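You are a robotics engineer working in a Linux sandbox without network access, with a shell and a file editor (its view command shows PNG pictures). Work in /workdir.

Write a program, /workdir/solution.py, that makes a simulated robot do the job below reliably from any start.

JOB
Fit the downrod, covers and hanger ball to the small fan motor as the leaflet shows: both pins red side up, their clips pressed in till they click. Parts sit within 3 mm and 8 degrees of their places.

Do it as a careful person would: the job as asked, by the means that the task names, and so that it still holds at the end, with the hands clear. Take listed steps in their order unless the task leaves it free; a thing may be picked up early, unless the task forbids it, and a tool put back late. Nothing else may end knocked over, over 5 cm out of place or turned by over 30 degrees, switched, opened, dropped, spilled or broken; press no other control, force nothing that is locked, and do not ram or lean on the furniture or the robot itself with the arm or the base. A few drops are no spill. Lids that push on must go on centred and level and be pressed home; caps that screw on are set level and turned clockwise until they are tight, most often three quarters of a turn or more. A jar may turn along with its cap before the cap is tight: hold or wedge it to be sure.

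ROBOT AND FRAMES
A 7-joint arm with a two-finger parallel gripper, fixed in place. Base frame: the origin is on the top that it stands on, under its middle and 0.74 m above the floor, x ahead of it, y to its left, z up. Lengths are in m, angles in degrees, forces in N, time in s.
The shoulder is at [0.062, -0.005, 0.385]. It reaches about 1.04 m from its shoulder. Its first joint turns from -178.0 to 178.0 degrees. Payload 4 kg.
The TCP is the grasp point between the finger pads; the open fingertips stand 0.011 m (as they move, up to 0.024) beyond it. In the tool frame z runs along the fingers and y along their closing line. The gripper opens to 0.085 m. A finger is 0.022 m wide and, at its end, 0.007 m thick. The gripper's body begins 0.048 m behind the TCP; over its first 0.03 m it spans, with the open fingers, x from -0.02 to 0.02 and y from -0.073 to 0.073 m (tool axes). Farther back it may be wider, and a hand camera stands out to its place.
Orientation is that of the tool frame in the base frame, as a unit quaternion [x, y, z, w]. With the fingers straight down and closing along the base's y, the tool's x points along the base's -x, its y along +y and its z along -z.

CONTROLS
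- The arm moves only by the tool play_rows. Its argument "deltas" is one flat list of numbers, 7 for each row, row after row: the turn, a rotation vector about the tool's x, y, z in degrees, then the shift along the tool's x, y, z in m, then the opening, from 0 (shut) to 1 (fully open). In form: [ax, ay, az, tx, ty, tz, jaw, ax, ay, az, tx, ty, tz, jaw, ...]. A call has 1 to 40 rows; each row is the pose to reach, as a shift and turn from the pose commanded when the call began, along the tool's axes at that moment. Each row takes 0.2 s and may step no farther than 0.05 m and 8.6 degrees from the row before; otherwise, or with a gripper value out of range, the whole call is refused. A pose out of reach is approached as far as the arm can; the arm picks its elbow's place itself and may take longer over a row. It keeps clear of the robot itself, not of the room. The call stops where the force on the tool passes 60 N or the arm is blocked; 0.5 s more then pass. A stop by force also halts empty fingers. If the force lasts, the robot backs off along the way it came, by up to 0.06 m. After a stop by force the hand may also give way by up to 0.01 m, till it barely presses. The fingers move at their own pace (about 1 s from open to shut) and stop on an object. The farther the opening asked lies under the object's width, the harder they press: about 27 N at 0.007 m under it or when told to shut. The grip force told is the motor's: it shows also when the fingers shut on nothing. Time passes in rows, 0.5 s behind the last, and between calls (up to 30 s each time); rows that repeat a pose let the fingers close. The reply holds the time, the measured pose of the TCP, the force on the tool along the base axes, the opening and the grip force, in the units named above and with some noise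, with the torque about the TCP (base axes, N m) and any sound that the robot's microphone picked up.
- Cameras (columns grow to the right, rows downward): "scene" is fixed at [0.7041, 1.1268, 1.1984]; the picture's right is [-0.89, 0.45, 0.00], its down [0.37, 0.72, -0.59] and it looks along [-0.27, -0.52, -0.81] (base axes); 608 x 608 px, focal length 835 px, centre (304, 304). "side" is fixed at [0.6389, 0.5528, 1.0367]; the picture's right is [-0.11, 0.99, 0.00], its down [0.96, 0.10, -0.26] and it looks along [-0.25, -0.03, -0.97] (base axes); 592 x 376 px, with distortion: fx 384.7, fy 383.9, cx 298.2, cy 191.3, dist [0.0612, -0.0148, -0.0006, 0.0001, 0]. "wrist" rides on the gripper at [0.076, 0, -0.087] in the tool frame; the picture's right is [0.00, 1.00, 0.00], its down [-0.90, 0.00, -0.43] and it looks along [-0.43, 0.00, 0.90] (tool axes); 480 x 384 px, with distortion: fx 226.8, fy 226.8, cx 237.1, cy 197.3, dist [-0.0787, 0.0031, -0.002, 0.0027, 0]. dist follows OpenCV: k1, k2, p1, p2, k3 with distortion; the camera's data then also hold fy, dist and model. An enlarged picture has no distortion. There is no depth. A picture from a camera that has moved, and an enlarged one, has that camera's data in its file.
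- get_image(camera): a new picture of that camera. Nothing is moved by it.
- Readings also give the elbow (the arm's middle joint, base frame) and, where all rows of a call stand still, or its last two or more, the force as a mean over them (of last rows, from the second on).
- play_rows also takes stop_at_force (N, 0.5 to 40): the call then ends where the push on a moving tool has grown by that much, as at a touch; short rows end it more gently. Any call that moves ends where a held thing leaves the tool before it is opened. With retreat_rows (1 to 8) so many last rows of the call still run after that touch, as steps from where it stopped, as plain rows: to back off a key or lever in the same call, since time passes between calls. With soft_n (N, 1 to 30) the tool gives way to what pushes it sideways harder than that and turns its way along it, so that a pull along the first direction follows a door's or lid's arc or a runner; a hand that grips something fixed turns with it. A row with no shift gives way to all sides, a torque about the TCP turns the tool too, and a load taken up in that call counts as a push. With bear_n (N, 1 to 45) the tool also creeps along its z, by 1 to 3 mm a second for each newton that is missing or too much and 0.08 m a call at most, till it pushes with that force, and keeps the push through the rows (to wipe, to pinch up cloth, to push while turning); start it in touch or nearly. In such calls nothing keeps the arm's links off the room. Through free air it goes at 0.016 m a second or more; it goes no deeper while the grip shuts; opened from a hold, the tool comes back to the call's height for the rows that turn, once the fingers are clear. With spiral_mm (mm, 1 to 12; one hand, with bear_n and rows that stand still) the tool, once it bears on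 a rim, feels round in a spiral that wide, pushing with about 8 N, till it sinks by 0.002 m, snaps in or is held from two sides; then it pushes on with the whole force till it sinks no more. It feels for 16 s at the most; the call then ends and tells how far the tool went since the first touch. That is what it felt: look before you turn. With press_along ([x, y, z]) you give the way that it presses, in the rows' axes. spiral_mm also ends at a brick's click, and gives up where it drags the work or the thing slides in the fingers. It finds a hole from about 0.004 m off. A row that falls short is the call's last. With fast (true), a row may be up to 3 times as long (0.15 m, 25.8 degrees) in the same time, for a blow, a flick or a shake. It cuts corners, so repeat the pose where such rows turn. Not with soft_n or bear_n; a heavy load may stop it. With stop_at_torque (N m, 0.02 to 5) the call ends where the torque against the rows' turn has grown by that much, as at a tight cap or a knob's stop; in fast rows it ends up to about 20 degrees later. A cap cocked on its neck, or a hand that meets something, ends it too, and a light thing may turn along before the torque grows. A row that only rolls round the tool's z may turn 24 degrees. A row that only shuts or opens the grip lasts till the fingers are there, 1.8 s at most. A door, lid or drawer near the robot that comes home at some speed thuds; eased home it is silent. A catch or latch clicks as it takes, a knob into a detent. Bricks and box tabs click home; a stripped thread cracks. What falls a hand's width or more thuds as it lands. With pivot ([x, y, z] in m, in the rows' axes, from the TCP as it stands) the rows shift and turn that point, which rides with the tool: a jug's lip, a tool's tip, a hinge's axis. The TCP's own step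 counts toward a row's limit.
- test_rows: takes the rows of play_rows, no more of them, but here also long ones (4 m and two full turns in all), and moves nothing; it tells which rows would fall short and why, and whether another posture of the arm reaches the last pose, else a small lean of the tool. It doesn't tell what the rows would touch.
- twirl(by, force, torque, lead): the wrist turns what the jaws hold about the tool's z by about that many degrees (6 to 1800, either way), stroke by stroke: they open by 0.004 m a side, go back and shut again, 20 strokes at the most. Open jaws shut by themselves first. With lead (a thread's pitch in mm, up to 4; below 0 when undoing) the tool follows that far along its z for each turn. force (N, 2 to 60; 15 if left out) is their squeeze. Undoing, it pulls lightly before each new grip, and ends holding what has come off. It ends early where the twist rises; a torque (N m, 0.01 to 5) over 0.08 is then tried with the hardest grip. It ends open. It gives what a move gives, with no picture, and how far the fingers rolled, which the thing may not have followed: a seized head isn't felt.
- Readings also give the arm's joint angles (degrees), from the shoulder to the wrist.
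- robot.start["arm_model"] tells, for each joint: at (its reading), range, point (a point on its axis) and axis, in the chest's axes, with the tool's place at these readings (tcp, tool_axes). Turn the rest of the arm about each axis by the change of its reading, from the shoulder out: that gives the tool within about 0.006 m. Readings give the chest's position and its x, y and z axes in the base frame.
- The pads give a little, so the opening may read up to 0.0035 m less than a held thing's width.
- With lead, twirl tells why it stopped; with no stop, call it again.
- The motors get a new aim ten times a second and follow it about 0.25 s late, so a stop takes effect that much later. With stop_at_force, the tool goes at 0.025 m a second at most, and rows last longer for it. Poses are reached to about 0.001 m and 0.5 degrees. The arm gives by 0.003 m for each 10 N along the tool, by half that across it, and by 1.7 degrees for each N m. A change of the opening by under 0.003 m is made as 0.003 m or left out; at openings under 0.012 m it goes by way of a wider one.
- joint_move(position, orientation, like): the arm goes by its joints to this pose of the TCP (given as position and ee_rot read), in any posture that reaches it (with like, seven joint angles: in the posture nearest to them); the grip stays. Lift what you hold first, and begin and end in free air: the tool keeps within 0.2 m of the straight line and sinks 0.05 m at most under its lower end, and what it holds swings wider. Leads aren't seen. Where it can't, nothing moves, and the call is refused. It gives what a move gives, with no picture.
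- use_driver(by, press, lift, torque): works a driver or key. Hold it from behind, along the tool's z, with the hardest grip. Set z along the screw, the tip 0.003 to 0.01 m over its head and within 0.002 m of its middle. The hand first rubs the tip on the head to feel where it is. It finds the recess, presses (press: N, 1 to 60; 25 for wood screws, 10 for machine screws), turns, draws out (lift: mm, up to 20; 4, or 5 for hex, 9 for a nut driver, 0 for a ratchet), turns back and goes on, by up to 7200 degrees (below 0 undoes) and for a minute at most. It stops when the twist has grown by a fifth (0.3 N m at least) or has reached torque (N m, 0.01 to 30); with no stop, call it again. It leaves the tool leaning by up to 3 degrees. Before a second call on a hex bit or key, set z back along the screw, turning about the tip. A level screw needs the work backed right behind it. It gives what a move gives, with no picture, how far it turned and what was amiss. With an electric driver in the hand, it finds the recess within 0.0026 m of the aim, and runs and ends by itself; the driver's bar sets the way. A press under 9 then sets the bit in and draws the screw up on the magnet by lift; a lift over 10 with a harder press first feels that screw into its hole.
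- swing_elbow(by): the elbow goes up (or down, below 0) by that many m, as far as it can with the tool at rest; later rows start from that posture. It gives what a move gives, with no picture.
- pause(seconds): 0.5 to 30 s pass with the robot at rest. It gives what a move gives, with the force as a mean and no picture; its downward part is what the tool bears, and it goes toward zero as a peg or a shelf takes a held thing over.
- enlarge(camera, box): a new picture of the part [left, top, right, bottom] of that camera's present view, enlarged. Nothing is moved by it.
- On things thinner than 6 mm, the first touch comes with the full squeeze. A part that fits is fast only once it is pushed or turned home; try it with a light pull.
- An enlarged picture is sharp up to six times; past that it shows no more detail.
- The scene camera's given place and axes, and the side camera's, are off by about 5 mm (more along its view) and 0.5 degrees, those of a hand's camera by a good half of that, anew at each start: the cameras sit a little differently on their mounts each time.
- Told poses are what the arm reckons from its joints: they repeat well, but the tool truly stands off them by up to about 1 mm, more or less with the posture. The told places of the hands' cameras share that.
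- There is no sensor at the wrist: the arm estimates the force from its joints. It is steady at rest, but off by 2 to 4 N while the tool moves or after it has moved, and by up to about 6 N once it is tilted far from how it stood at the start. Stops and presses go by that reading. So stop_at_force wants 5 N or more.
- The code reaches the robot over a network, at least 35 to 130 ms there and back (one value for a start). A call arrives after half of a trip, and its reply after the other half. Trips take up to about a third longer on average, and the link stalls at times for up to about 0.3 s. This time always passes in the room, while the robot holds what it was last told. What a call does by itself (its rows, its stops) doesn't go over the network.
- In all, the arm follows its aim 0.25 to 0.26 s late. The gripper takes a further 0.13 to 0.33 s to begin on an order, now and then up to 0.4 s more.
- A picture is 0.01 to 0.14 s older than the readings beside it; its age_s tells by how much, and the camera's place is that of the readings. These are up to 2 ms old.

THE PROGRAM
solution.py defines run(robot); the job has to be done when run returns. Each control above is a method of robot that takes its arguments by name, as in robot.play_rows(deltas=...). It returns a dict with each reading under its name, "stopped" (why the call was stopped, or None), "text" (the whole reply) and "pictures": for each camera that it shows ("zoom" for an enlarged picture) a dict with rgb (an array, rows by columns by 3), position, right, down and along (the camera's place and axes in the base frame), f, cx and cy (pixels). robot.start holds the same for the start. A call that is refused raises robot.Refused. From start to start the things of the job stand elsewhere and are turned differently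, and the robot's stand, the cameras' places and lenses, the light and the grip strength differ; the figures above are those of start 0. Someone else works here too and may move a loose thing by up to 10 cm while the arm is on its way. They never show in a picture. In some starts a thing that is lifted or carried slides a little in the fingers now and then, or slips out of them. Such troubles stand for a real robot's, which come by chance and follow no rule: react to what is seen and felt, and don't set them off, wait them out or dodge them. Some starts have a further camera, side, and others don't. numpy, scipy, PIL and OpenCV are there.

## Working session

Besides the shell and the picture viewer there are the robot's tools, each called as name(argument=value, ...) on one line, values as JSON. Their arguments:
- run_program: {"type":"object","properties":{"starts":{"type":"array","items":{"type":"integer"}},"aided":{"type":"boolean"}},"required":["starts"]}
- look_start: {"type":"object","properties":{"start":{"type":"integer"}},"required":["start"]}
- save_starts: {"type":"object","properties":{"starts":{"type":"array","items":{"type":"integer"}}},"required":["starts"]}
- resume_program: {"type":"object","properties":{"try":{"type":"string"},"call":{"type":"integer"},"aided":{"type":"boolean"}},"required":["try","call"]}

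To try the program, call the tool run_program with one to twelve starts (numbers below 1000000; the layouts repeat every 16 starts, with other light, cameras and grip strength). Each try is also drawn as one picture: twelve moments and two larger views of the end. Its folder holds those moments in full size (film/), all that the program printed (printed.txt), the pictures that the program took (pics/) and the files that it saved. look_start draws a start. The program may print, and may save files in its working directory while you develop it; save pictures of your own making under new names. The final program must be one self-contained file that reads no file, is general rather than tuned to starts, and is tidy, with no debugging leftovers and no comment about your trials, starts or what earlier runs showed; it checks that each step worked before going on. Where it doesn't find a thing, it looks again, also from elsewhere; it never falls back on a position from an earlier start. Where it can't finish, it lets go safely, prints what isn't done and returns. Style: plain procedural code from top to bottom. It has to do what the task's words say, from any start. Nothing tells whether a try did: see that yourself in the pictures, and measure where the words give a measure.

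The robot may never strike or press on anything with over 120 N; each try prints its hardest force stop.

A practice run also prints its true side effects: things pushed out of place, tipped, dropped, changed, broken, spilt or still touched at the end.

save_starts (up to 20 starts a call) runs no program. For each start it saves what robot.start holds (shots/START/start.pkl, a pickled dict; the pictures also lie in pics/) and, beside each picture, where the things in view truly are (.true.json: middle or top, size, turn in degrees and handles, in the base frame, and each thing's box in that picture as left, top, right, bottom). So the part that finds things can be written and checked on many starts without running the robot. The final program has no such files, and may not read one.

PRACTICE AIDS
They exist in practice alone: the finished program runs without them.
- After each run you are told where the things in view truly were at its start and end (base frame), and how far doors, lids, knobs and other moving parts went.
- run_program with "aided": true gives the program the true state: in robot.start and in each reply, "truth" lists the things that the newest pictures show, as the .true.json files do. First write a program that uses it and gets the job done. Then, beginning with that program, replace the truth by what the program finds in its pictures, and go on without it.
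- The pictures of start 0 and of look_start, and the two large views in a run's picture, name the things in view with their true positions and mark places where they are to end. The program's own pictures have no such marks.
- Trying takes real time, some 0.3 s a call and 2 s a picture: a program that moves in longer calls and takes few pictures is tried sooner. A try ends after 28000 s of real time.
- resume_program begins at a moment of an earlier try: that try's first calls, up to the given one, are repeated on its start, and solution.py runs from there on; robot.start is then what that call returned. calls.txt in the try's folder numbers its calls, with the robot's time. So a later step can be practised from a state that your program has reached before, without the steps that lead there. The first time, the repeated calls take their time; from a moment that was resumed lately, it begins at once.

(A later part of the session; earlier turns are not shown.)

run_program(starts=[339,340,341,342,343,344,345,346,347,348,349])

```text
start 339: the program ran to its end; ended at 1045 s after 683 calls; force stops 0; side effects: none; picture: runs/048_start339/film.png
truly, at the start (base frame, m): short downrod middle [0.553, 0.317, 0.085], turned 70.0 degrees; cross pin middle [0.66, 0.051, 0.005], turned 47.0 degrees; coupling cover middle [0.785, 0.234, 0.053], turned -162.0 degrees; trim ring middle [0.538, -0.064, 0.013], turned 180.0 degrees; white canopy middle [0.306, -0.032, 0.035], turned -25.0 degrees; hanger ball middle [0.631, 0.381, 0.035], turned 15.0 degrees; cross pin middle [0.68, 0.349, 0.014], turned 36.0 degrees; spring clip middle [0.41, -0.076, 0.034], turned 45.0 degrees; spring clip middle [0.452, -0.034, 0.034], turned 45.0 degrees
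truly, at the end (base frame, m): short downrod middle [0.476, 0.147, 0.167], turned 46.0 degrees; cross pin middle [0.475, 0.147, 0.227], turned 46.0 degrees; coupling cover middle [0.475, 0.147, 0.126], turned 139.0 degrees; trim ring middle [0.475, 0.147, 0.149], turned 164.0 degrees; white canopy middle [0.476, 0.146, 0.181], turned 125.0 degrees; hanger ball middle [0.475, 0.147, 0.22], turned 46.0 degrees; cross pin middle [0.475, 0.147, 0.107], turned 45.0 degrees; spring clip middle [0.459, 0.134, 0.237], turned 47.0 degrees; small fan motor middle [0.475, 0.147, 0.066], turned 45.0 degrees; green kit board middle [0.496, 0.126, 0.017], turned 45.0 degrees; downrod leaflet middle [0.264, 0.308, 0.133], turned 42.0 degrees

start 340: the program ran to its end; ended at 1258 s after 763 calls; force stops 0; side effects: none; picture: runs/048_start340/film.png
truly, at the start (base frame, m): short downrod middle [0.588, 0.352, 0.085], turned 70.0 degrees; cross pin middle [0.663, 0.5, 0.014], turned -45.0 degrees; coupling cover middle [0.776, 0.198, 0.053], turned -172.0 degrees; trim ring middle [0.542, -0.068, 0.012], turned -85.0 degrees; white canopy middle [0.332, -0.086, 0.035], turned 135.0 degrees; hanger ball middle [0.666, 0.416, 0.035], turned 15.0 degrees; cross pin middle [0.704, 0.112, 0.013], turned 158.0 degrees; small fan motor middle [0.511, 0.182, 0.066], turned 45.0 degrees; green kit board middle [0.532, 0.161, 0.017], turned 45.0 degrees; downrod leaflet middle [0.305, 0.38, 0.133], turned 49.0 degrees
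truly, at the end (base frame, m): short downrod middle [0.511, 0.182, 0.167], turned 47.0 degrees; cross pin middle [0.511, 0.183, 0.227], turned 47.0 degrees; coupling cover middle [0.512, 0.182, 0.126], turned -174.0 degrees; trim ring middle [0.512, 0.183, 0.149], turned -38.0 degrees; white canopy middle [0.511, 0.183, 0.181], turned -72.0 degrees; hanger ball middle [0.511, 0.182, 0.22], turned 48.0 degrees; cross pin middle [0.511, 0.182, 0.107], turned 46.0 degrees; spring clip middle [0.495, 0.17, 0.237], turned 46.0 degrees; small fan motor middle [0.511, 0.182, 0.066], turned 45.0 degrees; green kit board middle [0.532, 0.161, 0.017], turned 45.0 degrees; downrod leaflet middle [0.305, 0.38, 0.133], turned 49.0 degrees
Trying again: the upper pin slipped out of the fingers.
Trying again: the camera can't be brought there.
Trying again: the upper pin slipped out of the fingers.
Trying again: the upper pin slipped out of the fingers.

start 341: the program ran to its end; ended at 2146 s after 1137 calls; force stops 0; side effects: none; picture: runs/048_start341/film.png
truly, at the start (base frame, m): short downrod middle [0.588, 0.282, 0.085], turned 70.0 degrees; cross pin middle [0.589, 0.347, 0.014], turned 33.0 degrees; coupling cover middle [0.824, 0.292, 0.053], turned 8.0 degrees; trim ring middle [0.232, -0.176, 0.005], turned 54.0 degrees; white canopy middle [0.303, -0.006, 0.035], turned -169.0 degrees; hanger ball middle [0.666, 0.345, 0.035], turned 15.0 degrees; cross pin middle [0.765, 0.092, 0.011], turned 10.0 degrees; small fan motor middle [0.511, 0.112, 0.066], turned 45.0 degrees; green kit board middle [0.532, 0.091, 0.017], turned 45.0 degrees; downrod leaflet middle [0.333, 0.325, 0.133], turned 49.0 degrees
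truly, at the end (base frame, m): short downrod middle [0.511, 0.112, 0.167], turned 46.0 degrees; cross pin middle [0.511, 0.112, 0.227], turned 46.0 degrees; coupling cover middle [0.511, 0.112, 0.126], turned -22.0 degrees; trim ring middle [0.511, 0.112, 0.149], turned -100.0 degrees; white canopy middle [0.511, 0.112, 0.181], turned -50.0 degrees; hanger ball middle [0.511, 0.112, 0.22], turned 47.0 degrees; cross pin middle [0.511, 0.112, 0.107], turned 45.0 degrees; spring clip middle [0.494, 0.099, 0.237], turned 45.0 degrees; small fan motor middle [0.51, 0.112, 0.066], turned 45.0 degrees; green kit board middle [0.532, 0.091, 0.017], turned 45.0 degrees; downrod leaflet middle [0.333, 0.325, 0.133], turned 49.0 degrees
Trying again: the ring is not seen where it was.
Trying again: the upper pin slipped out of the fingers.
Trying again: the upper pin slipped out of the fingers.
Trying again: the upper pin slipped out of the fingers.
Trying again: the upper pin slipped out of the fingers.

start 342: the program ran to its end; ended at 955 s after 606 calls; force stops 0; side effects: none; picture: runs/048_start342/film.png
truly, at the start (base frame, m): short downrod middle [0.588, 0.282, 0.085], turned 70.0 degrees; cross pin middle [0.623, 0.254, 0.014], turned 51.0 degrees; coupling cover middle [0.783, 0.294, 0.053], turned 81.0 degrees; trim ring middle [0.487, -0.166, 0.014], turned -86.0 degrees; white canopy middle [0.34, -0.049, 0.035], turned 3.0 degrees; hanger ball middle [0.666, 0.345, 0.035], turned 15.0 degrees; cross pin middle [0.615, 0.017, 0.014], turned -162.0 degrees; spring clip middle [0.445, -0.112, 0.034], turned 45.0 degrees; spring clip middle [0.487, -0.069, 0.034], turned 45.0 degrees; downrod leaflet middle [0.323, 0.327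, 0.133], turned 53.0 degrees; small fan motor middle [0.511, 0.112, 0.066], turned 45.0 degrees; green kit board middle [0.532, 0.091, 0.017], turned 45.0 degrees
truly, at the end (base frame, m): short downrod middle [0.511, 0.112, 0.167], turned 45.0 degrees; cross pin middle [0.511, 0.112, 0.107], turned 45.0 degrees; coupling cover middle [0.51, 0.112, 0.126], turned 36.0 degrees; trim ring middle [0.51, 0.112, 0.149], turned 19.0 degrees; white canopy middle [0.511, 0.112, 0.181], turned 148.0 degrees; hanger ball middle [0.51, 0.111, 0.22], turned 46.0 degrees; cross pin middle [0.511, 0.112, 0.227], turned 45.0 degrees; spring clip middle [0.494, 0.1, 0.237], turned 43.0 degrees; small fan motor middle [0.51, 0.112, 0.066], turned 45.0 degrees; green kit board middle [0.532, 0.091, 0.017], turned 45.0 degrees; downrod leaflet middle [0.323, 0.327, 0.133], turned 53.0 degrees

start 343: the program ran to its end; ended at 918 s after 600 calls; force stops 0; side effects: none; picture: runs/048_start343/film.png
truly, at the start (base frame, m): short downrod middle [0.217, 0.615, 0.085], turned 115.0 degrees; cross pin middle [0.278, 0.588, 0.014], turned -106.0 degrees; coupling cover middle [0.47, 0.771, 0.051], turned 128.0 degrees; trim ring middle [0.481, 0.341, 0.012], turned -15.0 degrees; white canopy middle [0.318, 0.097, 0.035], turned -140.0 degrees; hanger ball middle [0.227, 0.715, 0.035], turned 60.0 degrees; cross pin middle [0.369, 0.649, 0.014], turned -32.0 degrees; spring clip middle [0.394, 0.236, 0.034], turned 90.0 degrees; spring clip middle [0.394, 0.296, 0.034], turned 90.0 degrees; small fan motor middle [0.282, 0.44, 0.066], turned 90.0 degrees; downrod leaflet middle [0.006, 0.464, 0.133], turned 85.0 degrees; green kit board middle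 [0.312, 0.44, 0.017], turned 90.0 degrees
truly, at the end (base frame, m): short downrod middle [0.282, 0.44, 0.167], turned 90.0 degrees; cross pin middle [0.282, 0.44, 0.107], turned 90.0 degrees; coupling cover middle [0.282, 0.439, 0.126], turned 128.0 degrees; trim ring middle [0.283, 0.44, 0.149], turned 16.0 degrees; white canopy middle [0.282, 0.44, 0.181], turned 144.0 degrees; hanger ball middle [0.282, 0.44, 0.22], turned 89.0 degrees; cross pin middle [0.282, 0.44, 0.227], turned 89.0 degrees; spring clip middle [0.279, 0.42, 0.237], turned 88.0 degrees; small fan motor middle [0.282, 0.44, 0.066], turned 90.0 degrees; green kit board middle [0.312, 0.44, 0.017], turned 90.0 degrees; downrod leaflet middle [0.006, 0.464, 0.133], turned 85.0 degrees

start 344: the program ran to its end; ended at 1047 s after 685 calls; force stops 0; side effects: none; picture: runs/048_start344/film.png
truly, at the start (base frame, m): short downrod middle [0.588, 0.352, 0.085], turned 70.0 degrees; cross pin middle [0.858, 0.34, 0.013], turned -85.0 degrees; coupling cover middle [0.714, 0.211, 0.053], turned 40.0 degrees; trim ring middle [0.344, -0.121, 0.014], turned 112.0 degrees; white canopy middle [0.329, 0.07, 0.035], turned -12.0 degrees; hanger ball middle [0.666, 0.416, 0.035], turned 15.0 degrees; cross pin middle [0.814, 0.232, 0.016], turned -45.0 degrees; spring clip middle [0.445, -0.041, 0.034], turned 45.0 degrees; downrod leaflet middle [0.306, 0.363, 0.133], turned 39.0 degrees; small fan motor middle [0.51, 0.183, 0.066], turned 45.0 degrees; green kit board middle [0.532, 0.161, 0.017], turned 45.0 degrees
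truly, at the end (base frame, m): short downrod middle [0.511, 0.182, 0.167], turned 46.0 degrees; cross pin middle [0.51, 0.182, 0.227], turned 46.0 degrees; coupling cover middle [0.511, 0.183, 0.126], turned 29.0 degrees; trim ring middle [0.511, 0.183, 0.149], turned 111.0 degrees; white canopy middle [0.512, 0.183, 0.181], turned 111.0 degrees; hanger ball middle [0.51, 0.182, 0.22], turned 46.0 degrees; cross pin middle [0.511, 0.182, 0.107], turned 45.0 degrees; spring clip middle [0.494, 0.17, 0.237], turned 47.0 degrees; small fan motor middle [0.511, 0.182, 0.066], turned 45.0 degrees; green kit board middle [0.532, 0.161, 0.017], turned 45.0 degrees; downrod leaflet middle [0.306, 0.363, 0.133], turned 39.0 degrees
Trying again: the ball slipped out of the fingers.

start 345: the program ran to its end; ended at 869 s after 592 calls; force stops 0; side effects: none; picture: runs/048_start345/film.png
truly, at the start (base frame, m): short downrod middle [0.588, 0.352, 0.085], turned 70.0 degrees; cross pin middle [0.622, 0.039, 0.014], turned -137.0 degrees; coupling cover middle [0.825, 0.349, 0.053], turned 66.0 degrees; trim ring middle [0.499, -0.078, 0.014], turned 12.0 degrees; white canopy middle [0.339, 0.073, 0.035], turned -35.0 degrees; hanger ball middle [0.666, 0.416, 0.035], turned 15.0 degrees; cross pin middle [0.556, -0.021, 0.012], turned -31.0 degrees
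truly, at the end (base frame, m): short downrod middle [0.511, 0.182, 0.167], turned 45.0 degrees; cross pin middle [0.511, 0.182, 0.107], turned 45.0 degrees; coupling cover middle [0.511, 0.182, 0.126], turned 55.0 degrees; trim ring middle [0.511, 0.182, 0.149], turned 99.0 degrees; white canopy middle [0.51, 0.182, 0.181], turned 84.0 degrees; hanger ball middle [0.511, 0.182, 0.22], turned 45.0 degrees; cross pin middle [0.51, 0.182, 0.227], turned 45.0 degrees; spring clip middle [0.494, 0.17, 0.237], turned 47.0 degrees; small fan motor middle [0.51, 0.182, 0.066], turned 45.0 degrees; green kit board middle [0.532, 0.161, 0.017], turned 45.0 degrees; downrod leaflet middle [0.32, 0.391, 0.133], turned 34.0 degrees

start 346: the program ran to its end; ended at 1011 s after 652 calls; force stops 0; side effects: none; picture: runs/048_start346/film.png
truly, at the start (base frame, m): short downrod middle [0.624, 0.388, 0.085], turned 70.0 degrees; cross pin middle [0.771, 0.169, 0.011], turned -86.0 degrees; coupling cover middle [0.867, 0.318, 0.053], turned -4.0 degrees; trim ring middle [0.561, -0.02, 0.014], turned 142.0 degrees; white canopy middle [0.355, 0.076, 0.035], turned 45.0 degrees; hanger ball middle [0.701, 0.451, 0.035], turned 15.0 degrees; cross pin middle [0.599, 0.072, 0.014], turned -160.0 degrees; spring clip middle [0.48, -0.006, 0.034], turned 45.0 degrees; spring clip middle [0.523, 0.037, 0.034], turned 45.0 degrees; downrod leaflet middle [0.348, 0.371, 0.133], turned 44.0 degrees
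truly, at the end (base frame, m): short downrod middle [0.545, 0.217, 0.167], turned 46.0 degrees; cross pin middle [0.546, 0.218, 0.107], turned 45.0 degrees; coupling cover middle [0.545, 0.216, 0.126], turned 8.0 degrees; trim ring middle [0.545, 0.216, 0.149], turned 171.0 degrees; white canopy middle [0.545, 0.217, 0.181], turned 163.0 degrees; hanger ball middle [0.545, 0.217, 0.22], turned 46.0 degrees; cross pin middle [0.545, 0.217, 0.227], turned 46.0 degrees; spring clip middle [0.528, 0.204, 0.237], turned 46.0 degrees; small fan motor middle [0.546, 0.218, 0.066], turned 45.0 degrees; green kit board middle [0.567, 0.197, 0.017], turned 45.0 degrees; downrod leaflet middle [0.348, 0.371, 0.133], turned 44.0 degrees
Trying again: the cover slipped out of the fingers.

start 347: the program ran to its end; ended at 884 s after 604 calls; force stops 0; side effects: none; picture: runs/048_start347/film.png
truly, at the start (base frame, m): short downrod middle [0.217, 0.615, 0.085], turned 115.0 degrees; cross pin middle [0.45, 0.42, 0.014], turned 179.0 degrees; coupling cover middle [0.383, 0.773, 0.053], turned -88.0 degrees; trim ring middle [0.468, 0.322, 0.014], turned -14.0 degrees; white canopy middle [0.275, 0.238, 0.035], turned -142.0 degrees; hanger ball middle [0.227, 0.715, 0.035], turned 60.0 degrees; cross pin middle [0.467, 0.536, 0.013], turned -23.0 degrees; small fan motor middle [0.282, 0.44, 0.066], turned 90.0 degrees; green kit board middle [0.312, 0.44, 0.017], turned 90.0 degrees
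truly, at the end (base frame, m): short downrod middle [0.282, 0.44, 0.167], turned 91.0 degrees; cross pin middle [0.282, 0.44, 0.227], turned 91.0 degrees; coupling cover middle [0.282, 0.439, 0.126], turned -88.0 degrees; trim ring middle [0.282, 0.439, 0.149], turned 31.0 degrees; white canopy middle [0.282, 0.44, 0.181], turned -21.0 degrees; hanger ball middle [0.282, 0.439, 0.22], turned 92.0 degrees; cross pin middle [0.282, 0.44, 0.107], turned 90.0 degrees; spring clip middle [0.279, 0.419, 0.237], turned 91.0 degrees; small fan motor middle [0.282, 0.44, 0.066], turned 90.0 degrees; green kit board middle [0.312, 0.44, 0.017], turned 90.0 degrees; downrod leaflet middle [-0.002, 0.464, 0.133], turned 83.0 degrees

start 348: the program ran to its end; ended at 1090 s after 658 calls; force stops 0; side effects: none; picture: runs/048_start348/film.png
truly, at the start (base frame, m): short downrod middle [0.402, 0.143, 0.085], turned -110.0 degrees; cross pin middle [0.404, 0.088, 0.014], turned -35.0 degrees; coupling cover middle [0.269, 0.34, 0.053], turned 136.0 degrees; trim ring middle [0.33, 0.441, 0.012], turned 18.0 degrees; white canopy middle [0.658, 0.407, 0.035], turned 48.0 degrees; hanger ball middle [0.324, 0.079, 0.035], turned -165.0 degrees; cross pin middle [0.423, 0.448, 0.014], turned -139.0 degrees; spring clip middle [0.545, 0.536, 0.034], turned -135.0 degrees; spring clip middle [0.503, 0.494, 0.034], turned -135.0 degrees; small fan motor middle [0.479, 0.312, 0.066], turned -135.0 degrees; green kit board middle [0.458, 0.334, 0.017], turned -135.0 degrees
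truly, at the end (base frame, m): short downrod middle [0.479, 0.313, 0.167], turned -135.0 degrees; cross pin middle [0.479, 0.313, 0.107], turned -135.0 degrees; coupling cover middle [0.479, 0.313, 0.126], turned 60.0 degrees; trim ring middle [0.479, 0.313, 0.149], turned -44.0 degrees; white canopy middle [0.479, 0.312, 0.181], turned 45.0 degrees; hanger ball middle [0.48, 0.313, 0.22], turned -135.0 degrees; cross pin middle [0.479, 0.313, 0.227], turned -135.0 degrees; spring clip middle [0.496, 0.325, 0.237], turned -136.0 degrees; small fan motor middle [0.48, 0.313, 0.066], turned -135.0 degrees; green kit board middle [0.458, 0.334, 0.017], turned -135.0 degrees; downrod leaflet middle [0.653, 0.105, 0.133], turned -130.0 degrees

start 349: the program ran to its end; ended at 816 s after 560 calls; force stops 0; side effects: none; picture: runs/048_start349/film.png
truly, at the start (base frame, m): short downrod middle [0.588, 0.352, 0.085], turned 70.0 degrees; cross pin middle [0.648, 0.09, 0.014], turned -49.0 degrees; coupling cover middle [0.813, 0.324, 0.053], turned 55.0 degrees; trim ring middle [0.566, 0.013, 0.014], turned 125.0 degrees; white canopy middle [0.344, 0.073, 0.035], turned -137.0 degrees; hanger ball middle [0.666, 0.416, 0.035], turned 15.0 degrees; cross pin middle [0.641, 0.319, 0.014], turned 101.0 degrees; spring clip middle [0.445, -0.041, 0.034], turned 45.0 degrees; spring clip middle [0.487, 0.001, 0.034], turned 45.0 degrees; small fan motor middle [0.511, 0.182, 0.066], turned 45.0 degrees; green kit board middle [0.532, 0.161, 0.017], turned 45.0 degrees; downrod leaflet middle [0.334, 0.41, 0.133], turned 47.0 degrees
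truly, at the end (base frame, m): short downrod middle [0.511, 0.183, 0.167], turned 46.0 degrees; cross pin middle [0.511, 0.182, 0.107], turned 45.0 degrees; coupling cover middle [0.511, 0.183, 0.126], turned 54.0 degrees; trim ring middle [0.511, 0.183, 0.149], turned 124.0 degrees; white canopy middle [0.512, 0.182, 0.181], turned -18.0 degrees; hanger ball middle [0.51, 0.182, 0.22], turned 47.0 degrees; cross pin middle [0.511, 0.182, 0.227], turned 46.0 degrees; spring clip middle [0.494, 0.17, 0.237], turned 46.0 degrees; small fan motor middle [0.511, 0.182, 0.066], turned 45.0 degrees; green kit board middle [0.532, 0.161, 0.017], turned 45.0 degrees; downrod leaflet middle [0.334, 0.41, 0.133], turned 47.0 degrees
```

```bash
cd /workdir; cmp solution.py final_048.py && cmp solution.py runs/048_start349/solution.py && echo "solution = tested file"; grep -nE "open\(|pickle|truth|log\(" solution.py | head; for s in 34{0..9}; do echo $s $(grep -c slipped runs/048_start$s/printed.txt) $(grep -cE "Stopped|square" runs/048_start$s/printed.txt); done
rm -f v/a.png; python3 - <<'EOF'
import glob
from PIL import Image, ImageDraw
sheet=Image.new('RGB',(1500,1000))
for i,s in enumerate(range(340,350)):
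    z=sorted(glob.glob(f'runs/048_start{s}/pics/*_zoom.png'),key=lambda p:int(p.split('/')[-1].split('_')[0]))[-2:]
    for j,p in enumerate(z):
        im=Image.open(p).convert('RGB').resize((300,250)); ImageDraw.Draw(im).text((4,4),str(s),fill='yellow')
        sheet.paste(im,(300*(i%5),500*(i//5)+250*j))
sheet.save('v/a.png')
EOF
```

```text
solution = tested file
340 3 0
341 4 0
342 0 0
343 0 0
344 1 0
345 0 0
346 1 0
347 0 0
348 0 0
349 0 0
```

View /workdir/v/a.png

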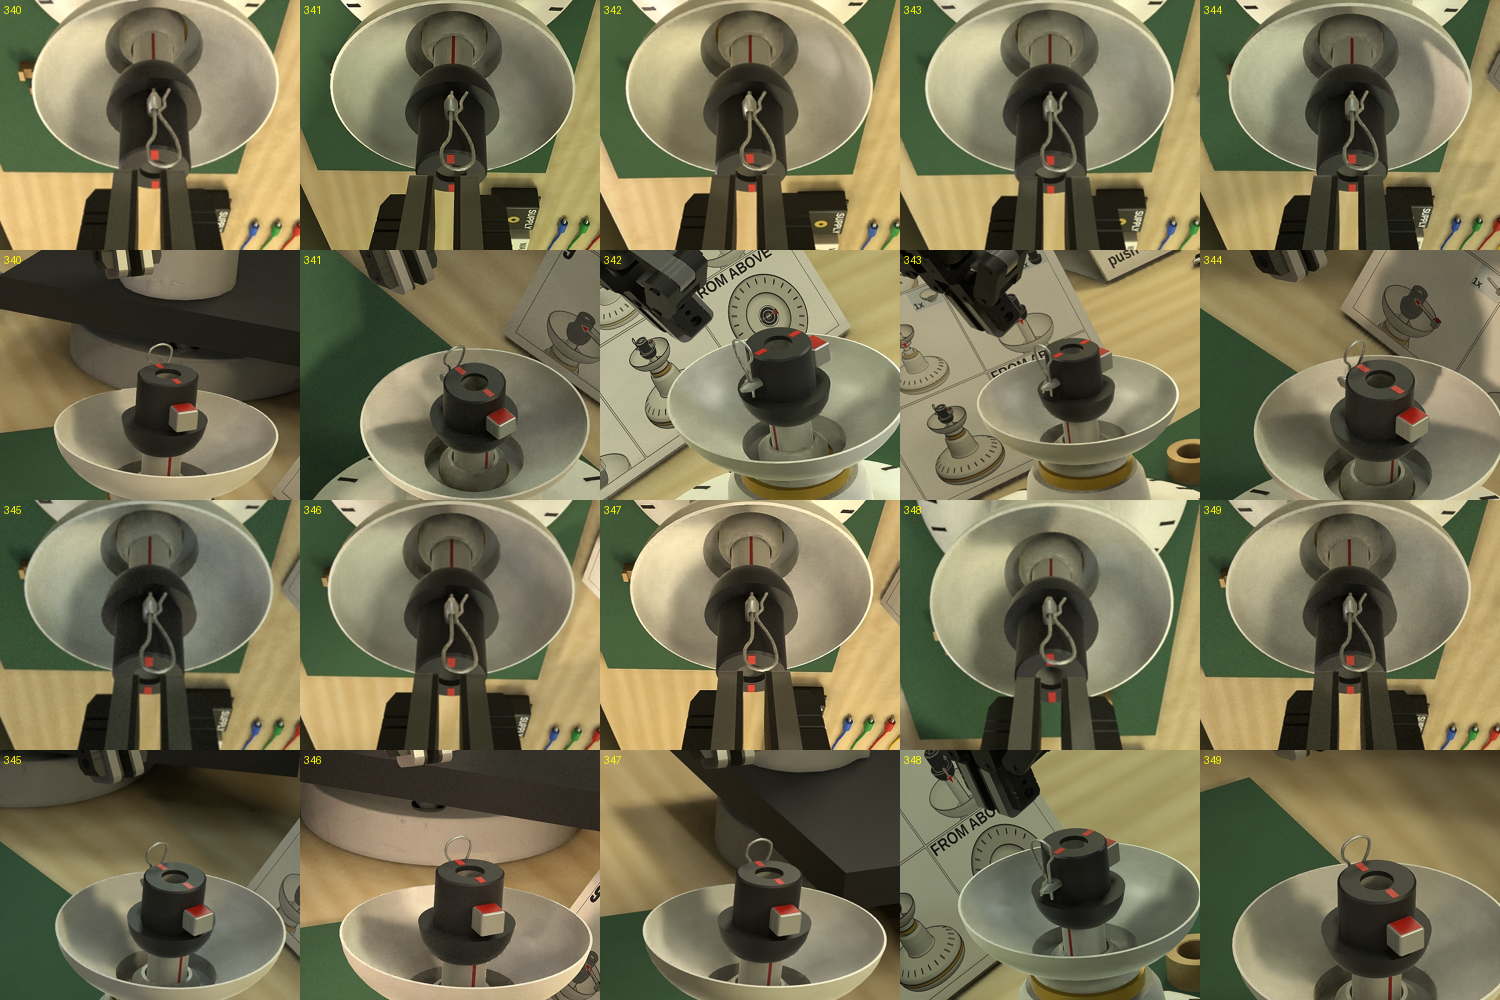

